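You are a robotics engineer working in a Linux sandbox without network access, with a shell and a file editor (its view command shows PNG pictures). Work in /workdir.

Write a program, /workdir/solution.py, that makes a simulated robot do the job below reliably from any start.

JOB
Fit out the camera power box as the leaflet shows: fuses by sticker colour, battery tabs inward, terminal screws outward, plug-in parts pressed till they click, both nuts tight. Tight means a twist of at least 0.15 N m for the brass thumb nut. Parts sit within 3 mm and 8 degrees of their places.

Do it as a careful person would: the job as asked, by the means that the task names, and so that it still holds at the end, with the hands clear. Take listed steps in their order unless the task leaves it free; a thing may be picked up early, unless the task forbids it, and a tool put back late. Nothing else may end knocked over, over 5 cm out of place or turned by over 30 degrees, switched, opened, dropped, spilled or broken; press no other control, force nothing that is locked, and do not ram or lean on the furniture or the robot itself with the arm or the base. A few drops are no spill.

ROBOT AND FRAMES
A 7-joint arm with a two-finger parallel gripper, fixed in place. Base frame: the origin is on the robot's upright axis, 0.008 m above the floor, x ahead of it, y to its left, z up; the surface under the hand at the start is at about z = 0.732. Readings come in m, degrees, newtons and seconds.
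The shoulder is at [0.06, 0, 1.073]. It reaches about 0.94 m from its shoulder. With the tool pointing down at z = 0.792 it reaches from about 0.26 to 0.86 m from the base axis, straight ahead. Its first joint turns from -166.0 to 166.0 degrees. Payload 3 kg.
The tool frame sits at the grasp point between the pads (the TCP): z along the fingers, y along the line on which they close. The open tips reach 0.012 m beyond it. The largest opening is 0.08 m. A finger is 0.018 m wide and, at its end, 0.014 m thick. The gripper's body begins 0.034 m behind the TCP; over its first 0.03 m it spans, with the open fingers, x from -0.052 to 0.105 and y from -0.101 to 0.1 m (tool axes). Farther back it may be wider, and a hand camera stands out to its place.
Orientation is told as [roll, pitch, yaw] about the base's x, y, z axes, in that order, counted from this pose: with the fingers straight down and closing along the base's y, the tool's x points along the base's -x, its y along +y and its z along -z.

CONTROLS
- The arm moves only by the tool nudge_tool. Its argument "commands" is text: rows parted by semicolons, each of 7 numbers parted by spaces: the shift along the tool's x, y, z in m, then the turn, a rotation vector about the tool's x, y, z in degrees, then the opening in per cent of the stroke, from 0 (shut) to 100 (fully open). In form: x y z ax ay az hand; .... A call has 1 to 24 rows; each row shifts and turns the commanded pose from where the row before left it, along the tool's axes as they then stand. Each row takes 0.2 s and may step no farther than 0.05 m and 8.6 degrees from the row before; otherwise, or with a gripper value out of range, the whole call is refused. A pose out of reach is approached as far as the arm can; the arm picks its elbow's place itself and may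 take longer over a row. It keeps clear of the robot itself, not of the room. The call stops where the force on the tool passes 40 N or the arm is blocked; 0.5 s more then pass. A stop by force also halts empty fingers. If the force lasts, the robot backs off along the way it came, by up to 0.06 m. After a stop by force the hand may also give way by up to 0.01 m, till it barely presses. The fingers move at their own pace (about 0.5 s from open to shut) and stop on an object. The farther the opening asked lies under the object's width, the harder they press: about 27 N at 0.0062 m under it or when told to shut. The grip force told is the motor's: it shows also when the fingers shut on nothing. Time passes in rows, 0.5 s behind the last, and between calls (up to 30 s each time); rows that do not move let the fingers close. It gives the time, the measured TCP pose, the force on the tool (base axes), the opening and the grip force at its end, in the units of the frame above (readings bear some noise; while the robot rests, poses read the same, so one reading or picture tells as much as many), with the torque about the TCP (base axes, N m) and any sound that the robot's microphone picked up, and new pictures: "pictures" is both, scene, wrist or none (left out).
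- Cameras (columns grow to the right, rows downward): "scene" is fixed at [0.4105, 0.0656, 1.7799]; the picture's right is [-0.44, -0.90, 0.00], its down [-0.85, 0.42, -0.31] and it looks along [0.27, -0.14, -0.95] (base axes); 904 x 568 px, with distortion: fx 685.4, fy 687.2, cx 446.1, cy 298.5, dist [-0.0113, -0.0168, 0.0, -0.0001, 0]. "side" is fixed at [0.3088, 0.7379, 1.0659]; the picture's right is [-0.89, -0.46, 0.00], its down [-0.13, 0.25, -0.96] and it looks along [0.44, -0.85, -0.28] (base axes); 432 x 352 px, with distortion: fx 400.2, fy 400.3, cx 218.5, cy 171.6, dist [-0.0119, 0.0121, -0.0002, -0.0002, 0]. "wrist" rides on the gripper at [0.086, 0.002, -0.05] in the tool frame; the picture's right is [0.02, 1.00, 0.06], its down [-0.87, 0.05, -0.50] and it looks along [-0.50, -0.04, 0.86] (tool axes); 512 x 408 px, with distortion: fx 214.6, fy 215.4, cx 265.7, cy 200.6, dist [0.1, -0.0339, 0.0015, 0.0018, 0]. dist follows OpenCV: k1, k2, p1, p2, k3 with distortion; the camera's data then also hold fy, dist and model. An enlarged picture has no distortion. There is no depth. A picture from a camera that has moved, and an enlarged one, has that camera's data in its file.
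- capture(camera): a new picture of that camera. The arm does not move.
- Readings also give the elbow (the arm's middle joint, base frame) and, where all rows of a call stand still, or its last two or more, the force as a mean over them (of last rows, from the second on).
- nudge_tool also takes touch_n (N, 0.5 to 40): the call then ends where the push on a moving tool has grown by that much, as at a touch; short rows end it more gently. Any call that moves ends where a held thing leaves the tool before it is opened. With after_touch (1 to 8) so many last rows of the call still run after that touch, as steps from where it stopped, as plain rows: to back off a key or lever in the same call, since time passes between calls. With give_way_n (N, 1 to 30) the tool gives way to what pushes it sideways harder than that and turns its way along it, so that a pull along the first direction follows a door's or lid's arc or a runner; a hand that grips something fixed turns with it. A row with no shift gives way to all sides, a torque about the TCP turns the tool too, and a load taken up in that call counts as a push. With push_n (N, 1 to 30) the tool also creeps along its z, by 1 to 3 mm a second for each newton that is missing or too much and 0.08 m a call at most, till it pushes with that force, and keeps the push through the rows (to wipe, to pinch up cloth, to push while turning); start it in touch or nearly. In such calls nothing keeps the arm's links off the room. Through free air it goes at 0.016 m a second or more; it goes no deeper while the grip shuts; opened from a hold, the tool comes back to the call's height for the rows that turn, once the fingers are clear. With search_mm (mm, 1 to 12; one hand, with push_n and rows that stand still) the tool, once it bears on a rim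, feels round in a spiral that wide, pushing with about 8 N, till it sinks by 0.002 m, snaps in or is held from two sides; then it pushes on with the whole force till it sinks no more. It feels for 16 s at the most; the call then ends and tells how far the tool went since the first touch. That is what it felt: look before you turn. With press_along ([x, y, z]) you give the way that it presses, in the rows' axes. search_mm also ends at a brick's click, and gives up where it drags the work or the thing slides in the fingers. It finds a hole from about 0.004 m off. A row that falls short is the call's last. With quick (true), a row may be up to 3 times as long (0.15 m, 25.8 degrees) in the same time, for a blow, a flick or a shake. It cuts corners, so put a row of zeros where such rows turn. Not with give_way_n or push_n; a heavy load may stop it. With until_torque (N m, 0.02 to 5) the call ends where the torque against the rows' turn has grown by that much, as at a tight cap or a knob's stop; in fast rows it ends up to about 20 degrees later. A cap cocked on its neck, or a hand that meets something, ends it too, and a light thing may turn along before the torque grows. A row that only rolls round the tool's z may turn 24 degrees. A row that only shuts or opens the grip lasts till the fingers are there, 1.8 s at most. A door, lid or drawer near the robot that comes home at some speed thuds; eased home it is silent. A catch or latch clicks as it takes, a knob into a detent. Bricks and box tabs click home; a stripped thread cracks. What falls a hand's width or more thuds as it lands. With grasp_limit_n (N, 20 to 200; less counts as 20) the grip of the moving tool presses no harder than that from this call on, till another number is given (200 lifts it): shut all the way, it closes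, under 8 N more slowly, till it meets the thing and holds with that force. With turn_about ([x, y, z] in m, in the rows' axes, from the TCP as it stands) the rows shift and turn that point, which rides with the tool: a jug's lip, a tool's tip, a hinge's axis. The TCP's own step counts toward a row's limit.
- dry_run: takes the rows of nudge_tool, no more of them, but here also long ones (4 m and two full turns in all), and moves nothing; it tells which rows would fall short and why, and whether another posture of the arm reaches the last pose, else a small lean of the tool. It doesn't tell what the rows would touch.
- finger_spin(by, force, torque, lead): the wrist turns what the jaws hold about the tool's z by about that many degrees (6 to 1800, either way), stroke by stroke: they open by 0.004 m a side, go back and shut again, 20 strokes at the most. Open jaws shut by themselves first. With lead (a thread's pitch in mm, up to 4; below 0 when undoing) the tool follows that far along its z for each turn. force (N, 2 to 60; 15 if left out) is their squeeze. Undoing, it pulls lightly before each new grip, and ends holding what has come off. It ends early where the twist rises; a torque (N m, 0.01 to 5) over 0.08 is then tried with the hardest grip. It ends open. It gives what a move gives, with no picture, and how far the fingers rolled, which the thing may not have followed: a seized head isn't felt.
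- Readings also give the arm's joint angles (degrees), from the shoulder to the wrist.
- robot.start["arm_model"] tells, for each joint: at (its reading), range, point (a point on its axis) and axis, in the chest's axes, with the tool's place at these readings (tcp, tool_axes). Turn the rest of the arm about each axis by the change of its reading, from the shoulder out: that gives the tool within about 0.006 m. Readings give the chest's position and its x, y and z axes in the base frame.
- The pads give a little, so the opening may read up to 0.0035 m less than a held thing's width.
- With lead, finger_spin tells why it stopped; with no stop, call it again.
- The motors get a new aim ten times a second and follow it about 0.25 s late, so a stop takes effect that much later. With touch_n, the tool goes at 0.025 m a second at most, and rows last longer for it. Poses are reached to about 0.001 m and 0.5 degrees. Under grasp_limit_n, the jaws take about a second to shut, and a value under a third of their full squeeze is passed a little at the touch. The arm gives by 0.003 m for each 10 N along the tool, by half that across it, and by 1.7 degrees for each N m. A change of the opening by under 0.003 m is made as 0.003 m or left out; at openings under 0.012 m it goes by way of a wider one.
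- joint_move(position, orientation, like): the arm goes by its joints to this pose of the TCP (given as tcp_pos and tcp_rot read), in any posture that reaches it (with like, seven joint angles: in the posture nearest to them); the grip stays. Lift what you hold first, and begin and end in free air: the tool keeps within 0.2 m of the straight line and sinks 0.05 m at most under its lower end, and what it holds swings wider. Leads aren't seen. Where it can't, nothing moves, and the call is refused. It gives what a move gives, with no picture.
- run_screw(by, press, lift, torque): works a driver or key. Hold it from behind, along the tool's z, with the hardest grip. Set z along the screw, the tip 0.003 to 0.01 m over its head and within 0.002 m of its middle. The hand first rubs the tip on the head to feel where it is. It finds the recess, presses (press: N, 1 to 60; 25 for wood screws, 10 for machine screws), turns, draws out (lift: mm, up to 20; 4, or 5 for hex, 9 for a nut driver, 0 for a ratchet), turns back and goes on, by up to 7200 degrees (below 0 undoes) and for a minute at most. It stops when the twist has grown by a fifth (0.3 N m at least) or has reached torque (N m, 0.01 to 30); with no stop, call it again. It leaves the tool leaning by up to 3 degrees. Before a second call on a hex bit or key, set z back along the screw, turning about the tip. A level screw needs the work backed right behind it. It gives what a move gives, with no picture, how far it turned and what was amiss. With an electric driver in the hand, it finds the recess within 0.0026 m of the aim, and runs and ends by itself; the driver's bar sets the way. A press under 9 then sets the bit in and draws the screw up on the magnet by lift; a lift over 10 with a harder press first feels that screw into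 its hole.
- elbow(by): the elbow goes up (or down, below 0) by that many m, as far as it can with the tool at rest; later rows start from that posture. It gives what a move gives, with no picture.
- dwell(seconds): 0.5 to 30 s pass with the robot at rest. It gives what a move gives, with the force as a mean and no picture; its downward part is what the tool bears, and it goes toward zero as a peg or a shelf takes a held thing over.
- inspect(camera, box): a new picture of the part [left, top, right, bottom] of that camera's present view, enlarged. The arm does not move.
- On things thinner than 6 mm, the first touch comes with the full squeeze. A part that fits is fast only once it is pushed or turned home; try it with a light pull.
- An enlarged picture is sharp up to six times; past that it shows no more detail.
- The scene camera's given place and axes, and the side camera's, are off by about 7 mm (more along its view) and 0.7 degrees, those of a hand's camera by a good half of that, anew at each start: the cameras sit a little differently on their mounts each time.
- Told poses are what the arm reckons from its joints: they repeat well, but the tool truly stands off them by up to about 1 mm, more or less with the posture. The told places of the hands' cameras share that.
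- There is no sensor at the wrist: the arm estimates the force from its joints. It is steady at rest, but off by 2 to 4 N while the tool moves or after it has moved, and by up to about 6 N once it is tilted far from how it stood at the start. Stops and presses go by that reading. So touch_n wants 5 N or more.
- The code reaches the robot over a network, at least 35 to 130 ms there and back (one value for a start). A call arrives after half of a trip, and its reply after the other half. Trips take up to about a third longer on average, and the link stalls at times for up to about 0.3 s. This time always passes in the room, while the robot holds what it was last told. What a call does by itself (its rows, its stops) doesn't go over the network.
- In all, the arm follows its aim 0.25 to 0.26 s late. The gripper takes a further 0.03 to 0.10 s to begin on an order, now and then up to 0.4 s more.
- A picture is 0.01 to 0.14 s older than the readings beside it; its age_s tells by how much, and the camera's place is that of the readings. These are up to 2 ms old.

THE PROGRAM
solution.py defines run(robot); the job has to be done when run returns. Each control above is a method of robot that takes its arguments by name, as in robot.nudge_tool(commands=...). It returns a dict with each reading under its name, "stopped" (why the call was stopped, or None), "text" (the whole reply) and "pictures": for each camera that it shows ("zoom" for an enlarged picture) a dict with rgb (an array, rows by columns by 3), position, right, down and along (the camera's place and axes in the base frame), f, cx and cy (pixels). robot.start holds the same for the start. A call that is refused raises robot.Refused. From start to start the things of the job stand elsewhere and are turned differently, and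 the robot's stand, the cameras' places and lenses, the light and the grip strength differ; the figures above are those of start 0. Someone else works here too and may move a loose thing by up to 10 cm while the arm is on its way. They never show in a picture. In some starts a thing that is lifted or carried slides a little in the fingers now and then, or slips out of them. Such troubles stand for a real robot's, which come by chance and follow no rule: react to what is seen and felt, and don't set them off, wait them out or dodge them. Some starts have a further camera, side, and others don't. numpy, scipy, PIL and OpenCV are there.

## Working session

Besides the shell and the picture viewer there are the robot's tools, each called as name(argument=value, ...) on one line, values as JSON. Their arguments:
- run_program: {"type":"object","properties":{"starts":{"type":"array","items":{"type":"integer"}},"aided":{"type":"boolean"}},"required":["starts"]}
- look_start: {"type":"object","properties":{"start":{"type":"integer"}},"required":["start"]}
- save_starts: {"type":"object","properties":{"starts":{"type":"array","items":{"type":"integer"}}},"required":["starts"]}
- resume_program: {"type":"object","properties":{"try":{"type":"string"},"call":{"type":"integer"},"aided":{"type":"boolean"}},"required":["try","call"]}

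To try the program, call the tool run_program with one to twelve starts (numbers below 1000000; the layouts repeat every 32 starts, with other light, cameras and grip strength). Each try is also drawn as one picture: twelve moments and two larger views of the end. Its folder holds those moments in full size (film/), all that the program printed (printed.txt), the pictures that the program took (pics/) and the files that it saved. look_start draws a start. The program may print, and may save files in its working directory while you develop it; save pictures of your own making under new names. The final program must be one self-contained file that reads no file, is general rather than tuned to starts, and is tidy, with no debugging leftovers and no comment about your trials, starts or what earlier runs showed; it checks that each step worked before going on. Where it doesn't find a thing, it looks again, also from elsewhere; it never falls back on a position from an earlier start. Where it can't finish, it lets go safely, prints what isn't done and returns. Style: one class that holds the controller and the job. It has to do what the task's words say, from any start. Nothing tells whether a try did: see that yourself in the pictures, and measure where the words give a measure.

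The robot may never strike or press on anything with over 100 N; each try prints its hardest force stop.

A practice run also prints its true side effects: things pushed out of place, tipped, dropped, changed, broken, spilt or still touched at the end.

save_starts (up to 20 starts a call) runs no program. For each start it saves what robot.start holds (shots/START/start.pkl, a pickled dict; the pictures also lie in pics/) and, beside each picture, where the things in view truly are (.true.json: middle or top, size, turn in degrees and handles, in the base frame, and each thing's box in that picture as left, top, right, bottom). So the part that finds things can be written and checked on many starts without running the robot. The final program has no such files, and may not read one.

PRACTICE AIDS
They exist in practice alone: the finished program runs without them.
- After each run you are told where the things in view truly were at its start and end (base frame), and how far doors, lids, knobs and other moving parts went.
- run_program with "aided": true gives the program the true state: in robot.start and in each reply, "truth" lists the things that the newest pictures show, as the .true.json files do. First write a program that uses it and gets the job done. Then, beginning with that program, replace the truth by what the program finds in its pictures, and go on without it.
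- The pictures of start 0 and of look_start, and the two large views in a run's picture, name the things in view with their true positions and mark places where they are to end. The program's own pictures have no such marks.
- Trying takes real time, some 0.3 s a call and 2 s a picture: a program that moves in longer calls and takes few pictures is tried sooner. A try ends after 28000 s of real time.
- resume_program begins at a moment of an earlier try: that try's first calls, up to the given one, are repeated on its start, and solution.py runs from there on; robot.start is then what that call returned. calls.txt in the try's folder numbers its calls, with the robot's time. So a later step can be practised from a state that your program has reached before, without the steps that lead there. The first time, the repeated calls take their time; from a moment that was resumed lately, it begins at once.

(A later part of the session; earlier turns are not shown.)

```bash
cd /workdir && ls && wc -l s/* && cat s/00_head.py
```

```text
dev.py
f1.py
f10.py
f11.py
f12.py
f2.py
f3.py
f4.py
f5.py
f6.py
f7.py
f8.py
f9.py
fits.pkl
geo.py
geo0.pkl
last.py
lib.py
log.txt
old
pics
runs
s
sheet.py
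shots
solution.py
src
start0
v
  322 s/00_head.py
  123 s/05_kit.py
   90 s/10_control.py
   98 s/20_box.py
  111 s/30_parts.py
    3 s/99_tail.py
   53 s/x_gather.py
   13 s/x_spy.py
   16 s/x_t.py
  829 total
"""Fits out the camera power box.

Lengths are in mm, angles in degrees, and poses are 4 x 4 matrices in the base frame.
The box frame has its origin in the middle of the sticker row on top of the board, x to the
right and y to the back. Sizes are nominal; the kit's true scale is measured at run time.
"""
import itertools
from types import SimpleNamespace as Record

import cv2
import numpy as np
from scipy.optimize import least_squares
from scipy.spatial import cKDTree
from scipy.spatial.transform import Rotation

X, Y, Z = np.eye(3)
DOWN = np.diag([-1.0, 1.0, -1.0])
SHOULDER = np.array([60.0, 0.0, 1073.0])
CORNERS = np.array(list(itertools.product((-1.0, 1.0), repeat=3)))


# ------------------------------------------------------------------------------ geometry

def norm(v):
    return np.linalg.norm(v, axis=-1)


def unit(v):
    return v / np.maximum(norm(v), 1e-9)[..., None]


def rot(vector):
    return Rotation.from_rotvec(np.array(vector, float), degrees=True).as_matrix()


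def rotvec(matrix):
    return Rotation.from_matrix(np.array(matrix[..., :3, :3])).as_rotvec(degrees=True)


def angle(a, b):
    return np.degrees(np.arccos(np.clip(np.sum(unit(a) * unit(b), -1), -1, 1)))


def bearing(v):
    return np.degrees(np.arctan2(v[..., 1], v[..., 0]))


def swing(a, b):
    """The rotation vector of the shortest turn from direction a to direction b."""
    return unit(np.cross(a, b)) * angle(a, b)[..., None]


def pose(place=(0, 0, 0), axes=np.eye(3)):
    place = np.asarray(place, float)
    result = np.zeros(np.broadcast_shapes(place.shape[:-1], axes.shape[:-2]) + (4, 4))
    result[..., :3, :3], result[..., :3, 3], result[..., 3, 3] = axes[..., :3, :3], place, 1
    return result


def inv(frame):
    return np.linalg.inv(frame)


def apply(frame, points):
    return np.asarray(points, float) @ frame[:3, :3].T + frame[:3, 3]


def shifted(frame, by):
    return pose(frame[..., :3, 3] + by, frame)


def upmost(frames):
    """Of a pose's six axis directions, the one that points highest."""
    axes = frames[..., :3, :3].swapaxes(-1, -2)
    axis = np.take_along_axis(axes, np.abs(axes[..., 2]).argmax(-1)[..., None, None], -2)[..., 0, :]
    return axis * np.sign(axis[..., 2:])


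def levelled(frames):
    return pose(frames[..., :3, 3], rot(swing(upmost(frames), Z)) @ frames[..., :3, :3])


def tool_axes(yaw, tilt=0.0, roll=0.0):
    """Fingers down, camera toward -x at yaw 0; a positive tilt raises the camera."""
    return rot(Z * yaw) @ DOWN @ rot(Y * tilt) @ rot(X * roll)


def heading(frame):
    """A tool pose's lean, and its yaw counted within the range of the last joint."""
    lean = swing(-Z, frame[..., :3, 2])
    yaw = bearing(-np.einsum('...ij,...j->...i', rot(-lean), frame[..., :3, 0]))
    lowest = bearing(frame[..., :3, 3] - SHOULDER) - 135
    return lean, (yaw - lowest) % 360 + lowest


def between(start, end, step=45.0, turn=8.0):
    """Tool poses on the straight way from start to end."""
    (lean0, yaw0), (lean1, yaw1) = heading(start), heading(end)
    shift = end[:3, 3] - start[:3, 3]
    turning = np.hypot(yaw1 - yaw0, 1.3 * norm(lean1 - lean0))
    count = int(np.ceil(max(1, norm(shift) / step, turning / turn)))
    while True:
        t = np.linspace(0, 1, count + 1)[:, None]
        axes = rot(lean0 + t * (lean1 - lean0)) @ rot(Z * (yaw0 + t * (yaw1 - yaw0))) @ DOWN
        if norm(rotvec(inv(axes[:-1]) @ axes[1:])).max() < 1.05 * turn:
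            return pose(start[:3, 3] + t * shift, axes)[1:]
        count += 1


def reachable(frames):
    """Whether the arm takes these tool poses with its elbow up and its wrist within range."""
    along = frames[..., :3, 2]
    flange = frames[..., :3, 3] - 207 * along - SHOULDER
    outward = forearm = unit(flange * (1, 1, 0))
    upright = angle(along, -Z) < 7
    for _ in range(4):
        leading = np.where(upright[..., None], outward, forearm)
        offset = unit(leading - along * np.sum(leading * along, -1)[..., None])
        wrist = flange - 88 * offset
        span = norm(wrist)
        bend = np.arccos(np.clip((span ** 2 + 392.8 ** 2 - 326.6 ** 2) / (2 * span * 392.8), -1, 1))
        slope = (np.arcsin(wrist[..., 2] / span) - bend - np.radians(12.1))[..., None]
        forearm = unit(wrist * (1, 1, 0)) * np.cos(slope) + Z * np.sin(slope)
    last_joint = bearing(-np.einsum('...ji,...j->...i', frames[..., :3, :3], offset))
    in_range = np.abs((last_joint + 135) % 360 - 180) < 155
    bent = (angle(forearm, along) > 18) & (np.sum(offset * outward, -1) > 0.1)
    return (span < 704) & (norm(wrist[..., :2]) > 170) & in_range & (upright | bent)


# A set of blocks is an array (n, 3, 5): three axes, the centre and the half sizes of each.

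def block(x, y, width, depth, bottom, top):
    centre, half = (x, y, (top + bottom) / 2), (width / 2, depth / 2, (top - bottom) / 2)
    return np.column_stack([np.eye(3), centre, half])[None]


def frame_blocks(x, y, width, depth, bottom, top, wall):
    """The four walls of a socket or tray with these outer sizes."""
    return join([block(x + s * (width - wall) / 2, y, wall, depth, bottom, top) for s in (-1, 1)]
                + [block(x, y + s * (depth - wall) / 2, width, wall, bottom, top) for s in (-1, 1)])


def join(sets):
    return np.concatenate([np.zeros((0, 3, 5))] + list(sets))


def scaled(blocks, scale):
    return blocks * (1, 1, 1, scale, scale)


def moved(frames, blocks):
    """The blocks carried by one pose, or by each of several."""
    frames = frames[..., None, :, :]
    result = frames[..., :3, :3] @ blocks
    result[..., 3] += frames[..., :3, 3]
    result[..., 4] = blocks[..., 4]
    return result


def corners(blocks):
    points = np.einsum('nij,cj,nj->nci', blocks[..., :3], CORNERS, blocks[..., 4]) + blocks[:, None, :, 3]
    return points.reshape(-1, 3)


def clearance(bodies, obstacles, enough=10.0):
    """The gap from each block in bodies to the nearest obstacle, negative where they overlap."""
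    flat = bodies.reshape(-1, 3, 5)
    result = np.full(len(flat), enough)
    radius = norm(flat[..., 4])
    for other in obstacles:
        centre, size = (flat[..., 3] - other[:, 3]) @ other[:, :3], other[:, 4]
        near = np.flatnonzero(norm(np.maximum(np.abs(centre) - size, 0)) - radius < result)
        centre, half, axes = centre[near], flat[near, :, 4], flat[near, :, :3].swapaxes(1, 2) @ other[:, :3]
        gap = (np.abs(centre) - size - np.einsum('nk,nki->ni', half, np.abs(axes))).max(1)
        close = gap < result[near]
        if close.any():
            near, centre, half, axes, gap = near[close], centre[close], half[close], axes[close], gap[close]
            ways = np.concatenate([axes] + [unit(np.cross(axes, e + 1e-5)) for e in np.eye(3)], 1)
            extent = np.einsum('nwk,nk->nw', np.abs(ways @ axes.swapaxes(1, 2)), half) + np.abs(ways) @ size
            gap = np.maximum(gap, (np.abs(np.einsum('nwi,ni->nw', ways, centre)) - extent).max(1))
            result[near] = np.minimum(result[near], gap)
    return result.reshape(bodies.shape[:-2])


def hidden(points, eye, blocks):
    """Whether a block stands between each point and the eye."""
    start = np.einsum('bij,pbi->pbj', blocks[..., :3], points[:, None] - blocks[..., 3])
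    way = np.einsum('bij,pi->pbj', blocks[..., :3], eye - points) + 1e-9
    reach = np.sign(way) * (blocks[..., 4] - 0.05)
    enter, leave = ((-reach - start) / way).max(-1), ((reach - start) / way).min(-1)
    return ((enter < leave) & (leave > 0) & (enter < 1)).any(-1)


def hand_blocks(opening):
    """The gripper in the tool frame: finger tips, finger stems, body, bracket, wrist and camera."""
    tips = [block(0, s * (opening / 2 + 7), 17.5, 14, -7, 12) for s in (-1, 1)]
    stems = [block(0, s * (opening / 2 + 16), 21, 22, -34, -9) for s in (-1, 1)]
    body = [block(0, 0, 44, 204, -50, -34), block(0, 0, 62, 204, -105, -50), block(-40, 0, 24, 32, -88, -45),
            block(0, 0, 110, 110, -260, -105), moved(pose((96, 0, -66), rot(Y * -34)), block(0, 0, 27, 40, -14, 14))]
    return join(tips + stems + body)


# A set of edges is an array (n, 4, 3): a point, the edge's direction and the normals of its two faces.

def rectangle(x, y, width, depth):
    return np.array([(-1, -1), (1, -1), (1, 1), (-1, 1)]) * (width / 2, depth / 2) + (x, y)


def circle(x, y, radius, count=24):
    turn = np.arange(count) * 2 * np.pi / count
    return np.column_stack([np.cos(turn), np.sin(turn)]) * radius / np.cos(np.pi / count) + (x, y)


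def line_edges(start, end, normals, spacing):
    count = max(1, round(norm(end - start) / spacing))
    return np.array([[start + (end - start) * (i + 0.7) / (count + 0.4), unit(end - start), *normals]
                     for i in range(count)])


def outline_edges(outline, height, spacing, face=Z):
    points = np.column_stack([outline, np.full(len(outline), float(height))])
    return np.concatenate([line_edges(a, b, (face, unit(np.cross(b - a, Z))), spacing)
                           for a, b in zip(points, np.roll(points, -1, 0))])


def block_edges(blocks, spacing):
    edges = []
    for centre, half in zip(blocks[..., 3], blocks[..., 4]):
        for (a, b, c), i, j in itertools.product(((X, Y, Z), (Y, Z, X), (Z, X, Y)), (-1, 1), (-1, 1)):
            if half @ a > 1:
                middle = centre + (i * b + j * c) * half
                edges.append(line_edges(middle - a * half, middle + a * half, (i * b, j * c), spacing))
    return np.concatenate(edges)


# ------------------------------------------------------------------------------ pictures

def project(view, points):
    local = apply(inv(view.eye), points)
    return local[..., :2] / np.maximum(local[..., 2:], 1) * view.f + view.centre


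def rays(view, pixels):
    flat = (np.asarray(pixels, float) - view.centre) / view.f
    return unit(np.concatenate([flat, np.ones_like(flat[..., :1])], -1) @ view.eye[:3, :3].T)


def on_level(view, pixels, height):
    way = rays(view, pixels)
    return view.eye[:3, 3] + way * (height - view.eye[2, 3]) / np.minimum(way[..., 2:], -0.05)


def in_picture(view, pixels, margin=3):
    return ((pixels > margin) & (pixels < np.array(view.rgb.shape[1::-1]) - 1 - margin)).all(-1)


def sample(image, pixels):
    pixels = np.clip(np.rint(pixels), 0, np.array(image.shape[1::-1]) - 1).astype(int)
    return image[pixels[..., 1], pixels[..., 0]]


def blobs(view, mask, height):
    """The patches of a mask, measured as if they lay at this height."""
    found = []
    for contour in cv2.findContours(mask.astype(np.uint8), cv2.RETR_EXTERNAL, cv2.CHAIN_APPROX_SIMPLE)[0]:
        if cv2.contourArea(contour) >= 12:
            hull = on_level(view, cv2.convexHull(contour)[:, 0], height)[:, :2].astype(np.float32)
            moments = cv2.moments(hull)
            centre = np.array([moments['m10'] / moments['m00'], moments['m01'] / moments['m00'], height])
            found.append(Record(centre=centre, area=moments['m00'], hull=hull, sides=sorted(cv2.minAreaRect(hull)[1]),
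                                whole=in_picture(view, contour[:, 0], 1).all()))
    return found


def edge_keys(pixels, normals, weight):
    """Search keys that bring edges together which are near each other and run alike."""
    twice = 2 * np.arctan2(normals[:, 1], normals[:, 0])
    return np.column_stack([pixels, weight * np.cos(twice), weight * np.sin(twice)])


def find_edges(view):
    """Index the picture's edge points, leaving out grain, soft shadows and small dots."""
    def direction(tensor, blur):
        xx, xy, yy = cv2.split(cv2.GaussianBlur(tensor, (0, 0), blur))
        return np.arctan2(2 * xy, xx - yy) / 2, np.hypot(2 * xy, xx - yy) / (xx + yy + 1e-6)

    image = cv2.GaussianBlur(view.rgb.astype(np.float32), (0, 0), 0.9)
    gx, gy = cv2.Scharr(image, -1, 1, 0) / 32, cv2.Scharr(image, -1, 0, 1) / 32
    tensor = np.dstack([np.einsum('ijk,ijk->ij', a, b) for a, b in ((gx, gx), (gx, gy), (gy, gy))])
    strength = np.sqrt(tensor[..., 0] + tensor[..., 2])
    turn, straightness = direction(tensor, 1.2)[0], direction(tensor, 3.0)[1]
    nx, ny = np.cos(turn), np.sin(turn)
    rows, columns = np.indices(turn.shape, np.float32)
    ahead, behind = (cv2.remap(strength, columns + s * nx, rows + s * ny, cv2.INTER_LINEAR) for s in (1, -1))
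    shading = cv2.morphologyEx(cv2.blur(strength, (3, 3)), cv2.MORPH_OPEN, np.ones((9, 9), np.uint8))
    keep = (strength > np.maximum(ahead, behind)) & (straightness > 0.55)
    keep &= strength > np.minimum(1.6 * shading, 8) + max(0.6, np.median(strength))
    offset = (ahead - behind)[keep] / (2 * (2 * strength - ahead - behind)[keep] + 1e-6)
    normals = np.column_stack([nx[keep], ny[keep]])
    view.points = np.column_stack([columns[keep], rows[keep]]) + normals * offset[:, None]
    view.points, normals = np.vstack([view.points, (-1e4, -1e4)]), np.vstack([normals, (1, 0)])
    view.tree = cKDTree(edge_keys(view.points, normals, 14))


def match_edges(view, frames, edges):
    """Pair a model's edges, in each of several poses, with the nearest edges in the picture."""
    local = inv(view.eye) @ frames
    point, along, first, second = np.einsum('hij,nkj->khni', local[:, :3, :3], edges, optimize=True)
    point = point + local[:, None, :3, 3]
    facing = [np.sum(normal * unit(point), -1) < -0.03 for normal in (first, second)]
    size = np.maximum(point[..., 2], 1) / view.f
    pixels = point[..., :2] / size[..., None] + view.centre
    across = np.cross(point, along)
    across /= np.maximum(norm(across[..., :2]), 1e-9)[..., None]
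    shown = (facing[0] | facing[1]) & in_picture(view, pixels)
    distance, nearest = np.zeros(shown.shape), np.zeros(shown.shape, int)
    distance[shown], nearest[shown] = view.tree.query(edge_keys(pixels[shown], across[shown], 14), eps=0.3)
    target = view.points[nearest]
    weight = shown * np.where(facing[0] & facing[1], 0.4, 1.0) * norm(np.cross(unit(point), along))
    return Record(weight=weight, target=target, normal=across[..., :2], across=across @ view.eye[:3, :3].T,
                  error=np.sum((target - pixels) * across[..., :2], -1) * size, distance=distance, size=size)
```

```bash
cd /workdir && cat s/05_kit.py s/10_control.py
```

```text
def refine(views, frames, edges, tolerances, free=np.eye(6)):
    """Pull each pose onto the pictures' edges. The columns of free are the allowed shifts and turns."""
    damping = np.diag(np.repeat([0.02, 0.02 * np.mean(edges[:, 0] ** 2)], 3))
    for tolerance in tolerances:
        arms = edges[:, 0] @ frames[:, :3, :3].swapaxes(1, 2)
        matrix, pull = damping, 0
        for view in views:
            match = match_edges(view, frames, edges)
            slopes = np.concatenate([match.across, np.cross(arms, match.across)], -1)
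            weighted = (slopes * (match.weight / (1 + (match.distance / tolerance) ** 2) ** 2)[..., None]).swapaxes(1, 2)
            matrix, pull = matrix + weighted @ slopes, pull + weighted @ match.error[..., None]
        step = np.linalg.solve(free.T @ matrix @ free, free.T @ pull)[..., 0] @ free.T
        frames = pose(frames[:, :3, 3] + step[:, :3], rot(np.degrees(step[:, 3:])) @ frames[:, :3, :3])
    return frames


def edge_support(views, frames, edges, covers=None):
    """The share of a model's edges that the pictures bear out; covers lists the blocks that may hide them."""
    found, expected = 0, 2.0
    for view in views:
        match = match_edges(view, frames, edges)
        for weight, frame, blocks in zip(match.weight, frames, covers or ()):
            weight[hidden(apply(frame, edges[:, 0]), view.eye[:3, 3], join([blocks, view.fingers]))] = 0
        found = found + np.sum(match.weight * np.exp(-(match.distance / 3.5) ** 2), 1)
        expected = expected + match.weight.sum(1)
    return found / expected


def best_distinct(frames, scores, count):
    chosen = []
    for frame in frames[np.argsort(-scores)]:
        if all(norm(frame[:3, 3] - other[:3, 3]) > 1 or np.abs(frame[:3, :3].T @ other[:3, :3]).max(0).min() < 0.99
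               for other in chosen):
            chosen.append(frame)
            if len(chosen) == count:
                break
    return np.array(chosen)


# ------------------------------------------------------------------------------ the kit

COLUMNS = (np.arange(6) - 2.5) * 34.0
TABLE, MAT, FLOOR, RIM, HOLDER_TOP, STUD_TOP = -23.8, -13.8, -10.4, 14.3, -5.3, 61.5
STUDS = ((51.0, 95.1), (173.0, 95.1))
HOLDER_ROWS = {'fuse': (23.3, 10.6, 23.8), 'terminal': (-56.2, 21.5, 15.6)}

# Sockets as x, y, outer width, outer depth and the height of the rim.
SOCKETS = {
    'supply': [(-48.0, 95.0, 107.0, 57.0, -2.3)],
    'battery': [(112.0, 95.1, 104.0, 50.2, 2.0)],
    'relay': [(152.0, -1.6, 32.8, 32.8, 7.7)],
    'fuse': [(x, 21.55, 10.0, 23.5, 9.6) for x in COLUMNS],
    'terminal': [(x, -22.5, 19.0, 12.9, 8.7) for x in COLUMNS],
}

FLIPS = rot([(0, 0, 0), (0, 0, 180), (180, 0, 0), (0, 180, 0)])
CUBE_TURNS = Rotation.create_group('O').as_matrix()


def spins(count):
    return rot(np.arange(count)[:, None] * Z * 360 / count)


def part_kind(name, colour, scale, blocks, alike, turns=FLIPS, marks=(), edges=None, details=()):
    """A part, upright about the middle of its first block.

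    turns leave that block as it is, alike leave the whole part as it is, and marks (colour, point,
    normal) tell the turns apart.
    """
    blocks = join(blocks)
    spacing = blocks[0, :, 4].max() / 3.5
    core = block_edges(blocks[:1], 1.7 * spacing) if edges is None else edges
    edges = np.concatenate([block_edges(blocks, 0.7 * spacing) if edges is None else edges, *details])
    half = blocks[0, :, 4] * (0.5 if name == 'nut' else 0.75)
    spots = np.array([(corner * np.where(axis, blocks[0, :, 4], half), corner * axis)
                      for corner in CORNERS for axis in np.eye(3)])
    sizes = np.array([[scale], [1], [1], [1]])
    return Record(name=name, shape=name.split()[-1], colour=colour, blocks=scaled(blocks, scale), alike=pose(axes=alike),
                  turns=pose(axes=turns), core=core * sizes, edges=edges * sizes, spots=spots * sizes[:2],
                  marks=[(mark[0], np.array([mark[1:]], float) * sizes[:2]) for mark in marks],
                  half=blocks[0, :, 4] * scale, large=blocks[0, 0, 4] > 30)


def kit(scale):
    fuse = [block(0, 0, 17.9, 3.8, -6.25, 6.25), block(0, 0, 18.9, 4.8, 4.65, 6.25),
            block(-4.6, 0, 4.9, 0.7, -12.45, -6.25), block(4.6, 0, 4.9, 0.7, -12.45, -6.25)]
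    holes = [outline_edges(circle(x, 0, 3.9, 8), 4 * s, 9, s * Z) for x in (-61, 61) for s in (-1, 1)]
    nut_rims = [outline_edges(circle(0, 0, 12), 5 * s, 9, s * Z) for s in (-1, 1)]
    nut_details = [outline_edges(circle(0, 0, radius, 12), z, 9, np.sign(z) * Z)
                   for radius, z in ((3.3, 5), (3.3, -10.5), (7, -10.5))]
    kinds = [
        part_kind('supply', 'grey', scale, [block(0, 0, 99.5, 50.4, -14.7, 14.7)], spins(2),
                  marks=[('ink', (x, y, 14.7), Z) for x in (-39, 0, 39) for y in (-13, 0, 13)]),
        part_kind('battery', 'black', scale, [block(0, 0, 96.4, 42.6, -25.8, 25.8)], spins(1),
                  marks=[(colour, (s * x, -15, 25.8), Z) for colour, s in (('red', -1), ('blue', 1)) for x in (34.5, 44.5)]),
        part_kind('strap', 'grey', scale, [block(0, 0, 144, 19.5, -4, 4)], FLIPS, details=holes),
        part_kind('nut', 'amber', scale, [block(0, 0, 23.4, 23.4, -5, 5), block(0, 0, 11, 11, -10.5, -5)], spins(24),
                  turns=FLIPS[::2], edges=np.concatenate(nut_rims), details=nut_details),
        part_kind('relay', 'amber', scale, [block(0, 0, 25.6, 25.6, -13.8, 13.8)], spins(4), turns=CUBE_TURNS,
                  marks=[('ink', turn @ (7.6, 0, 13.8), Z) for turn in spins(4)]),
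        part_kind('terminal', 'green', scale, [block(0, 0, 15.2, 14.6, -7.35, 7.35), block(0, 0, 13.7, 7.5, -15.3, -7.35)],
                  spins(1), turns=CUBE_TURNS, marks=[('not green', (x, -7.5, 0), -Y) for x in (-3.6, 3.6)]),
    ] + [part_kind(f'{name} fuse', colour, scale, fuse, spins(2))
         for name, colour in (('orange', 'amber'), ('red', 'red'), ('purple', 'purple'))]
    return {kind.name: kind for kind in kinds}


def fixture_blocks(holders):
    """Table, mat, box and holders, with room left for the leaflet, the bin and the wall behind them."""
    blocks = [block(0, 0, 3000, 2000, TABLE - 60, TABLE), block(40.5, 41.5, 835, 327, TABLE - 20, MAT),
              block(37.5, 43, 320, 199, TABLE, FLOOR), frame_blocks(37.5, 43, 320, 199, TABLE, RIM, 3.5),
              block(36.9, -2.5, 289.5, 92, TABLE, 0)]
    blocks += [frame_blocks(x, y, width, depth, FLOOR, top, 2)
               for sockets in SOCKETS.values() for x, y, width, depth, top in sockets]
    blocks += [frame_blocks(x, y, *HOLDER_ROWS[shape][1:], MAT, HOLDER_TOP, 2.6)
               for shape, places in holders.items() for x, y in places]
    blocks += [join([block(x, y, 10, 10, FLOOR, 40.4), block(x, y, 6, 6, 40.4, STUD_TOP)]) for x, y in STUDS]
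    blocks += [block(x, 7, 9, 46, MAT, MAT + 8) for x in (286, 376)]
    blocks += [moved(pose((30, 210, TABLE), rot(X * 60)), block(0, 160, 560, 320, -10, 0)),
               block(668, 205, 400, 410, TABLE, 90), block(0, 450, 3000, 100, TABLE, 800)]
    return join(blocks)


class PowerBoxFitter:
    """The arm's controller and the job. A step that goes wrong raises RuntimeError and is tried anew."""

    def __init__(self, robot):
        self.robot = robot
        self.sounds = ''
        self.read(robot.start)
        self.aim, self.opening = self.tool.copy(), 80.0
        self.mount = inv(self.tool) @ self.camera_pose(robot.start['pictures']['wrist'])
        self.lens = robot.start['pictures']['wrist']
        self.mount_error = np.eye(4)
        self.box, self.scale = None, 0.97
        self.cast = np.zeros(3, np.float32)
        self.holders = {shape: [(-160 - 36.9 * i, row[0]) for i in range(6)] for shape, row in HOLDER_ROWS.items()}
        self.fixtures = join([])
        self.parts = []
        self.held = None

    # -------------------------------------------------------------------------- controller

    def read(self, reply):
        axes = Rotation.from_euler('xyz', reply['tcp_rot'], degrees=True).as_matrix() @ DOWN
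        self.tool = pose(np.array(reply['tcp_pos']) * 1000, axes)
        self.gap, self.force = reply['finger_gap'] * 1000, np.array(reply['force'])
        self.sounds += ' '.join(line for line in reply.get('text', '').splitlines() if 'heard' in line)
        return reply

    def follow(self, path, **options):
        """Take the tool through these poses; returns why it stopped early, or None."""
        for first in range(0, len(path), 24):
            poses = np.array([self.aim, *path[first:first + 24]])
            steps = inv(poses[:-1]) @ poses[1:]
            rows = np.column_stack([steps[:, :3, 3] / 1000, rotvec(steps), np.full(len(steps), self.opening / 0.8)])
            commands = '; '.join(' '.join(f'{value:.6f}' for value in row) for row in rows)
            reply = self.read(self.robot.nudge_tool(commands=commands, **options))
            if reply['stopped']:
                self.aim = self.tool.copy()
                return reply['stopped']
            self.aim = poses[-1]
        return None

    def run_path(self, path):
        stopped = self.follow(path)
        if stopped:
            raise RuntimeError(f'a move was stopped: {stopped}')
        lag = inv(self.aim) @ self.tool
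        self.aim = self.aim @ pose(0.7 * lag[:3, 3], rot(0.4 * rotvec(lag)))

    def move(self, target, step=45.0):
        self.run_path(between(self.aim, target, step))

    def set_fingers(self, opening):
        self.opening = float(np.clip(opening, 0, 80))
        self.run_path([self.aim])

    def obstacles(self, but=None):
        return join([self.fixtures] + [part.blocks for part in self.parts if part is not but])

    def travel(self, target):
        self.run_path([*between(self.aim, target), target])

    # -------------------------------------------------------------------------- camera

    @staticmethod
    def camera_pose(picture):
        axes = np.column_stack([picture['right'], picture['down'], picture['along']])
        return pose(np.array(picture['position']) * 1000, Rotation.from_matrix(axes).as_matrix())

    def photograph(self, point, width):
        """An enlarged wrist picture that shows about this width around the point."""
        lens = self.lens
        local = apply(inv(self.tool @ self.mount @ self.mount_error), point)
        matrix = np.array([[lens['f'], 0, lens['cx']], [0, lens.get('fy', lens['f']), lens['cy']], [0, 0, 1]])
        distortion = np.array(lens.get('dist', np.zeros(5)), float)
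        middle = cv2.projectPoints(local[None], np.zeros(3), np.zeros(3), matrix, distortion)[0].ravel()
        size = np.array(lens['rgb'].shape[1::-1], float)
        half = size / 2 * np.clip(width * lens['f'] / local[2] / size[0], 1 / 6, 0.95)
        middle = np.clip(middle, half, size - half)
        window = [float(value) for value in (*(middle - half), *(middle + half))]
        picture = self.robot.inspect(camera='wrist', box=window)['pictures']['zoom']
        told = self.camera_pose(picture)
        return Record(rgb=np.asarray(picture['rgb']), f=picture['f'], centre=np.array([picture['cx'], picture['cy']]),
                      told=told, eye=told @ self.mount_error, fingers=moved(self.tool, hand_blocks(self.gap)[:4]))

    def viewpoint(self, point, distance, axes, sideways=0.0, forward=22.0):
        """The tool pose from which the camera sees the point clear of the fingers."""
        local = self.mount[:3, 3] + distance * rot(Y * -forward) @ rot(X * sideways) @ Z
        return pose(point - axes @ local, axes)
```

```bash
cd /workdir && cat s/20_box.py s/30_parts.py; cat dev.py; cat s/x_gather.py s/x_spy.py
```

```text
    # -------------------------------------------------------------------------- the box

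    def in_box(self, x, y, z):
        return apply(self.box, np.stack(np.broadcast_arrays(x, y, z), -1) * self.scale)

    @staticmethod
    def board_in(view, height):
        red, green, blue = cv2.split(cv2.GaussianBlur(view.rgb.astype(np.float32), (0, 0), 1))
        mask = ((blue > 1.6 * red + 10) & (blue > 1.15 * green)).astype(np.uint8)
        mask = cv2.morphologyEx(mask, cv2.MORPH_CLOSE, np.ones((5, 5), np.uint8))
        found = [b for b in blobs(view, mask, height) if 5000 < b.area < 45000 and norm(b.centre[:2]) < 900]
        return max(found, key=lambda b: b.area, default=None)

    @staticmethod
    def stickers_in(view, height):
        red, green, blue = cv2.split(cv2.GaussianBlur(view.rgb.astype(np.float32), (0, 0), 0.7))
        mask = (np.maximum(red, blue) > 1.35 * np.minimum(green, blue) + 8) & (red > green)
        return [b.centre for b in blobs(view, mask, height) if b.whole and 170 < b.area < 480 and b.sides[1] < 32]

    def find_box(self):
        """Sweep the table for the blue board and take the box's rough pose from the six stickers on it."""
        height = 760.0
        ahead = float(np.clip(bearing(self.tool[:3, 3] - SHOULDER), -30, 45))
        for turn in (0, 35, -35, 70, -70, 15, -15):
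            point = SHOULDER * X + rot(Z * (ahead + turn)) @ X * 560 + Z * height
            self.travel(self.viewpoint(point, 340, tool_axes(ahead + turn), forward=28))
            board = self.board_in(self.photograph(point, 900), height)
            for tilt in (0, -12) if board else ():
                self.travel(self.viewpoint(board.centre, 290, tool_axes(bearing(board.centre - SHOULDER), tilt), 0, 28))
                view = self.photograph(board.centre, 430)
                board = self.board_in(view, height) or board
                row = np.array([s for s in self.stickers_in(view, height)
                                if cv2.pointPolygonTest(board.hull, (s[0], s[1]), True) > 15])
                if len(row) == 6:
                    middle = row.mean(0)
                    right = np.linalg.svd(row - middle)[2][0]
                    right *= np.sign(right @ (board.centre - middle))
                    self.box = pose(middle, rot(Z * bearing(right)))
                    return view
        raise RuntimeError('the box was not found')

    def adjust(self, sightings):
        """Fit the box's pose, its scale and the camera's seat to (view, box points, pixels, normals)."""
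        def errors(values):
            self.box, self.scale = pose(values[:3], rot(Z * values[3])), values[4] / 100
            self.mount_error = pose(values[5:8], rot(values[8:]))
            found = [(values[4:] - (97, 0, 0, 0, 0, 0, 0)) / (6, 8, 8, 10, 0.8, 0.8, 0.8)]
            for view, points, pixels, normals in sightings:
                view.eye = view.told @ self.mount_error
                found.append(np.sum((project(view, self.in_box(*points.T)) - pixels) * normals, -1))
            return np.concatenate(found)

        guess = np.r_[self.box[:3, 3], bearing(self.box[:3, 0]), self.scale * 100,
                      self.mount_error[:3, 3], rotvec(self.mount_error)]
        return np.median(np.abs(errors(least_squares(errors, guess, loss='soft_l1', f_scale=0.5).x)))

    def sticker_sightings(self, view):
        centres = self.in_box(COLUMNS, 0, 0)
        for sticker in self.stickers_in(view, self.box[2, 3]):
            column = np.argmin(norm(centres - sticker))
            if norm(centres[column] - sticker) < 15:
                yield view, np.array([X * COLUMNS[column]] * 2), project(view, sticker), np.eye(2)

    def measure_box(self):
        """Look at the board from all round, to place the box and to learn how the camera sits on the hand."""
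        views = [self.find_box()]
        sightings = list(self.sticker_sightings(views[0]))
        self.adjust(sightings)
        for yaw, tilt, roll, distance in ((-80, 0, 0, 230), (-20, -15, 0, 200), (0, 25, 0, 250), (0, 0, 20, 220),
                                          (0, 0, -20, 220), (80, 0, 0, 230), (170, 0, 0, 230), (170, 30, 0, 230)):
            axes = tool_axes(bearing(self.box[:3, 1]) + yaw, tilt, roll)
            target = self.viewpoint(self.in_box(20, 0, 0), distance, axes)
            if reachable(target):
                self.travel(target)
                views.append(self.photograph(self.in_box(20, 0, 0), 300))
                sightings += self.sticker_sightings(views[-1])
                self.adjust(sightings)
        edges = np.concatenate([outline_edges(rectangle(x, 0, 24.2, 14.15), 0, 4) for x in COLUMNS])
        for view in views:
            find_edges(view)
        for tolerance in (4, 2.5, 2):
            sightings = []
            for view in views:
                match = match_edges(view, self.box[None], edges * [[self.scale], [1], [1], [1]])
                good = (match.weight[0] > 0) & (match.distance[0] < tolerance)
                sightings.append((view, edges[good, 0], match.target[0, good], match.normal[0, good]))
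            error = self.adjust(sightings)
        return views, error, [len(s[1]) for s in sightings]

    def balance_colours(self, view):
        """Take the light's colour cast from the mat in front of the box."""
        pixels = project(view, self.in_box(np.linspace(-100, 170, 60), np.array([[-75], [-85], [-95]]), MAT))
        mat = np.log(np.median(sample(view.rgb, pixels), (0, 1)) + 8)
        self.cast = (mat - mat[1] - (-0.29, 0, -0.08)).astype(np.float32)

    def place_fixtures(self):
        self.fixtures = moved(self.box, scaled(fixture_blocks(self.holders), self.scale))

    # -------------------------------------------------------------------------- seeing the parts

    def colour_mask(self, view, colour):
        if not hasattr(view, 'masks'):
            logs = np.log(cv2.GaussianBlur(view.rgb.astype(np.float32), (0, 0), 1) + 8) - self.cast
            red, blue, light = logs[..., 0] - logs[..., 1], logs[..., 2] - logs[..., 1], logs.mean(-1)
            around = cv2.morphologyEx(light, cv2.MORPH_CLOSE, np.ones((17, 17), np.uint8))
            is_red = (red > 0.35 + 0.4 * np.abs(blue)) & (blue < 0.4 * red)
            is_green = (red + blue < -0.58) & (red < -0.3) & (blue < -0.18)
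            view.masks = {
                'red': is_red, 'green': is_green, 'not green': ~is_green,
                'amber': (blue < -0.3) & (red > -0.1) & ~is_red,
                'purple': (blue > 0.25) & (red > 0.08) & (blue > 0.6 * red),
                'blue': (blue > 0.2) & (red < 0),
                'grey': (np.abs(red) < 0.2) & (np.abs(blue) < 0.25),
                'black': light < np.percentile(light[::4, ::4], 70) - 0.3,
                'ink': light < around - 0.25,
            }
        return view.masks[colour]

    def spots_seen(self, views, frame, spots, colour, covers):
        """For each spot that faces a camera, whether it has this colour."""
        seen = []
        for view in views:
            points, eye = apply(frame, spots[:, 0]), view.eye[:3, 3]
            pixels = project(view, points)
            shown = (angle(spots[:, 1] @ frame[:3, :3].T, eye - points) < 77) & in_picture(view, pixels)
            shown &= ~hidden(points, eye, join([covers, view.fingers]))
            seen += list(sample(self.colour_mask(view, colour), pixels[shown]))
        return np.array(seen, float)

    def rate(self, views, kind, frames, around):
        """How well each pose of the part agrees with the pictures in edges, colour and marks."""
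        covers = [join([around, moved(frame, kind.blocks * (1, 1, 1, 1, 0.7 if kind.shape == 'nut' else 1))])
                  for frame in frames]
        scores = edge_support(views, frames, kind.edges, covers)
        for i, frame in enumerate(frames):
            if scores[i] > 0.25:
                spots = kind.spots
                if kind.colour == 'grey' or kind.shape == 'nut':
                    spots = spots[spots[:, 1] @ frame[2, :3] > 0.55]
                coloured = self.spots_seen(views, frame, spots, kind.colour, covers[i])
                scores[i] *= (1 + coloured.sum()) / (1 + len(coloured))
                marks = np.concatenate([[0.5]] + [self.spots_seen(views, frame, spot, colour, covers[i])
                                                  for colour, spot in kind.marks])
                scores[i] *= 0.75 + 0.5 * marks.mean()
            else:
                scores[i] = 0
        return scores

    def guesses_by_colour(self, views, kind, point):
        """Poses of all attitudes where the part's colour lies thickest in every view."""
        steps = np.arange(-24, 25, 2.0)
        heights = np.arange(self.in_box(0, 0, TABLE)[2] + 2, point[2] + 35, 2)
        grid = np.stack(np.meshgrid(point[0] + steps, point[1] + steps, heights), -1).reshape(-1, 3)
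        depth = 1
        for view in views:
            mask = cv2.morphologyEx(self.colour_mask(view, kind.colour).astype(np.uint8), cv2.MORPH_OPEN, np.ones((3, 3)))
            cv2.fillPoly(mask, [c for c in cv2.findContours(mask, cv2.RETR_LIST, cv2.CHAIN_APPROX_SIMPLE)[0]
                                if cv2.contourArea(c) < 2500], 1)
            depth = depth * sample(cv2.distanceTransform(np.pad(mask[1:-1, 1:-1], 1), cv2.DIST_L2, 3), project(view, grid))
        places, least = [], max(4, 0.3 * depth.max())
        while len(places) < 4 and depth.max() > least:
            places.append(grid[depth.argmax()])
            depth[norm(grid - places[-1]) < 9] = 0
        faces = rot([(0, 0, 0)] if len(kind.turns) == 24 else [(0, 0, 0), (90, 0, 0), (0, 90, 0)])
        leans = rot([(0, 0, 0), (35, 0, 0), (-35, 0, 0), (0, 35, 0), (0, -35, 0)])
        yaws = spins(20)[:5 if len(kind.turns) == 24 else 10]
        axes = (yaws[:, None, None] @ leans[:, None] @ faces).reshape(-1, 3, 3)
        return pose(np.reshape(places, (-1, 1, 3)), axes).reshape(-1, 4, 4)

    def guesses_by_lines(self, views, kind, levels):
        """Poses in which a straight line in a picture is a long top edge of the part."""
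        guesses = []
        for view in views:
            lines = [cv2.createLineSegmentDetector().detect(channel)[0] for channel in cv2.split(view.rgb)[:2]]
            lines = np.concatenate([np.zeros((0, 1, 4))] + [found for found in lines if found is not None])
            for level in levels:
                ends = on_level(view, lines.reshape(-1, 2, 2), self.in_box(0, 0, level)[2] + 2 * kind.half[2])
                share = norm(ends[:, 1] - ends[:, 0]) / (2 * kind.half[0])
                for start, end in ends[(share > 0.45) & (share < 1.15)]:
                    frame = pose((start + end) / 2, rot(Z * bearing(end - start)))
                    spare = kind.half[0] - norm(end - start) / 2
                    guesses += [frame @ pose((x, side * kind.half[1], -kind.half[2]))
                                for side in (-1, 1) for x in ((-spare, spare) if spare > 4 else (0,))]
        return np.reshape(guesses, (-1, 4, 4))

    def locate(self, views, kind, guesses, slack=1.5):
        """The part's best pose and its score; the part has to rest on something without sinking into it."""
        if not len(guesses):
            return None, 0
        frames = refine(views, guesses, kind.core, (30, 20, 12))
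        frames = frames[np.argsort(-edge_support(views, frames, kind.core))[:80]]
        frames = refine(views, frames, kind.core, (10, 6, 4))
        nudges = pose(np.vstack([np.zeros(3)] + [np.eye(3) * length for length in (-6, -3, -1.2, 1.2, 3, 6)]))
        for _ in range(2):
            frames = best_distinct(frames, edge_support(views, frames, kind.core), 4)
            frames = np.concatenate([frames, (levelled(frames)[:, None] @ nudges).reshape(-1, 4, 4), frames[0] @ nudges])
            frames = refine(views, frames, kind.core, (10, 6, 4, 3))
        frames = best_distinct(frames, edge_support(views, frames, kind.core), 4 if len(kind.turns) > 4 else 10)
        frames = refine(views, (frames[:, None] @ kind.turns).reshape(-1, 4, 4), kind.edges, (7, 4, 3))
        around = self.obstacles()
        gaps = clearance(moved(frames, kind.blocks), around).min(1)
        sunk = 4 if kind.shape in ('nut', 'strap') else 0
        frames = frames[(gaps < slack) & (gaps > -slack - sunk)]
        if not len(frames):
            return None, 0
        around = around[clearance(around, moved(frames, kind.blocks[:1])[:, 0], 60.0) < 60]
        scores = self.rate(views, kind, frames, around)
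        return frames[scores.argmax()], scores.max()

import pickle,glob,json,time,sys,os
from PIL import Image
from sheet import sheet
src=''.join(open(f).read() for f in sorted(glob.glob('/workdir/s/[0-9]*.py')))
open('/workdir/lib.py','w').write(src)
from lib import *
np.set_printoptions(precision=2, suppress=True, linewidth=200)
def load(png,me=np.eye(4)):
    c=json.load(open(png[:-3]+'json')); told=PowerBoxFitter.camera_pose(c)
    return Record(rgb=np.array(Image.open(png).convert('RGB')),f=c['f'],centre=np.array([c['cx'],c['cy']]),told=told,eye=told@me,fingers=join([]))
def data():
    for f in sorted(glob.glob('/workdir/runs/*/data.pkl')):
        D=pickle.load(open(f,'rb')); D['n']=int(f.split('start')[1].split('/')[0]); yield D
def job(D=None):
    j=PowerBoxFitter(Record(start=pickle.load(open('/workdir/shots/0/start.pkl','rb'))))
    if D: j.box,j.scale,j.mount_error,j.mount=D['box'],D['scale'],D['me'],D['mount']
    if D: j.balance_colours(D['cal'][0]); j.place_fixtures(); j.kinds=kit(j.scale)
    return j
def dots(v,P,k=2,im=None,col=(255,0,255),r=1):
    if im is None: im=cv2.resize(v.rgb,None,fx=k,fy=k,interpolation=cv2.INTER_CUBIC)
    for u in ((project(v,P)+0.5)*k-0.5)*16:
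        if np.abs(u).max()<1e6: cv2.circle(im,tuple(u.astype(int)),int(r*16),col,-1,cv2.LINE_AA,4)
    return im

import pickle, time
np.set_printoptions(precision=2, suppress=True, linewidth=200)
_log=open('log.txt','w')
def log(*a): print(*a,file=_log,flush=True)
class Spy:
    def __init__(s,r): s.r=r; s.start=r.start; s.Refused=r.Refused; s.truth={}; s.note(r.start)
    def note(s,d):
        for t in d.get('truth') or []: s.truth[t['name']+str(np.round(t['centre'][:2],2))]=t
    def __getattr__(s,n):
        def f(**k):
            d=getattr(s.r,n)(**k); s.note(d); s.last=d; return d
        return f
def run(robot):
    t0=time.time(); r=Spy(robot); j=PowerBoxFitter(r)
    views,err,n=j.measure_box()
    log('box',j.box[:3,3],bearing(j.box[:3,0]),j.scale,j.mount_error[:3,3],rotvec(j.mount_error),err,n,time.time()-t0)
    for v in views: del v.tree
    D=dict(cal=views,box=j.box,scale=j.scale,me=j.mount_error,mount=j.mount,survey=[],looks=[],touch=[])
    yaw=bearing(j.box[:3,1])
    for x,y in ((310,80),(300,-90),(30,-150),(-260,-120),(-260,90)):
        P=j.in_box(x,y,-14); a=bearing(P-SHOULDER)
        for tilt in (0,-5,-10,-15,-20,-30):
            T=j.viewpoint(P,320,tool_axes(a,tilt),0,22-tilt/2)
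            if reachable(T): break
        j.travel(T); D['survey'].append(j.photograph(P,520))
    def look(name,P,width,dist,t=None):
        a=bearing(P-SHOULDER)
        for tilt,fw in ((5,22),(0,25),(0,35),(-10,35),(-20,35),(-30,35)):
            T=np.array([j.viewpoint(P,dist-tilt*1.5+(fw-22)*1.5,tool_axes(a,tilt),s,fw) for s in (-18,18)])
            if reachable(T).all(): break
        else: log('unreach',name); return
        vs=[]
        for q in T:
            j.travel(q); vs.append(j.photograph(P,width))
            if norm(j.tool[:3,3]-q[:3,3])>0.8: log('off',name,j.tool[:3,3]-q[:3,3])
        D['looks'].append(dict(name=name,views=vs,truth=t,P=P))
    for t in sorted(r.truth.values(),key=lambda t:-np.arctan2(t['centre'][1],t['centre'][0])):
        big=max(t['size'])>0.05
        if max(t['size'])<0.2: look(t['name'],np.array(t['centre'])*1000,220 if big else 80,200 if big else 165,t)
    v=D['survey'][1]; R,G,B=cv2.split(cv2.GaussianBlur(v.rgb.astype(np.float32),(0,0),1))
    rel=[np.array(t['centre'])*1000 for t in r.truth.values() if t['name']=='relay']
    for b in blobs(v,(R>2*B+8)&(G>1.5*B+5),j.box[2,3]-5):
        if 250<b.area<1200 and all(norm(b.centre-p)>20 for p in rel) and apply(inv(j.box),b.centre)[0]>150 and apply(inv(j.box),b.centre)[1]<50: look('nut',b.centre,80,165)
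    for x in (-195,-300): look('holders',j.in_box(x,-10,-6),190,190)
    j.opening=0
    for x,y,z in ((0,-92,-14),(30,-200,-24)):
        T=pose(j.in_box(x,y,z)+Z*20,tool_axes(yaw+90))
        j.travel(shifted(T,Z*80)); j.travel(T)
        s=j.follow(between(j.aim,shifted(T,-Z*14),1.5),touch_n=6); a=j.tool[2,3],j.force[2]
        j.read(r.dwell(seconds=0.5)); log('touch',a,j.tool[2,3],j.force,j.tool[2,3]-12-j.box[2,3]); D['touch'].append(j.tool[2,3])
        j.move(shifted(j.aim,Z*40)); j.move(j.aim); j.move(j.aim); log('drift',j.tool[:3,3]-j.aim[:3,3]); j.aim=j.tool.copy()
    pickle.dump(D,open('data.pkl','wb')); log('time',time.time()-t0)

import pickle, time
np.set_printoptions(precision=2, suppress=True, linewidth=200)
_log=open('log.txt','w')
def log(*a): print(*a,file=_log,flush=True)
class Spy:
    def __init__(s,r): s.r=r; s.start=r.start; s.Refused=r.Refused; s.truth={}; s.note(r.start)
    def note(s,d):
        for t in d.get('truth') or []: s.truth[t['name']+str(np.round(t['centre'][:2],2))]=t
    def __getattr__(s,n):
        def f(**k):
            d=getattr(s.r,n)(**k); s.note(d); s.last=d; return d
        return f
```

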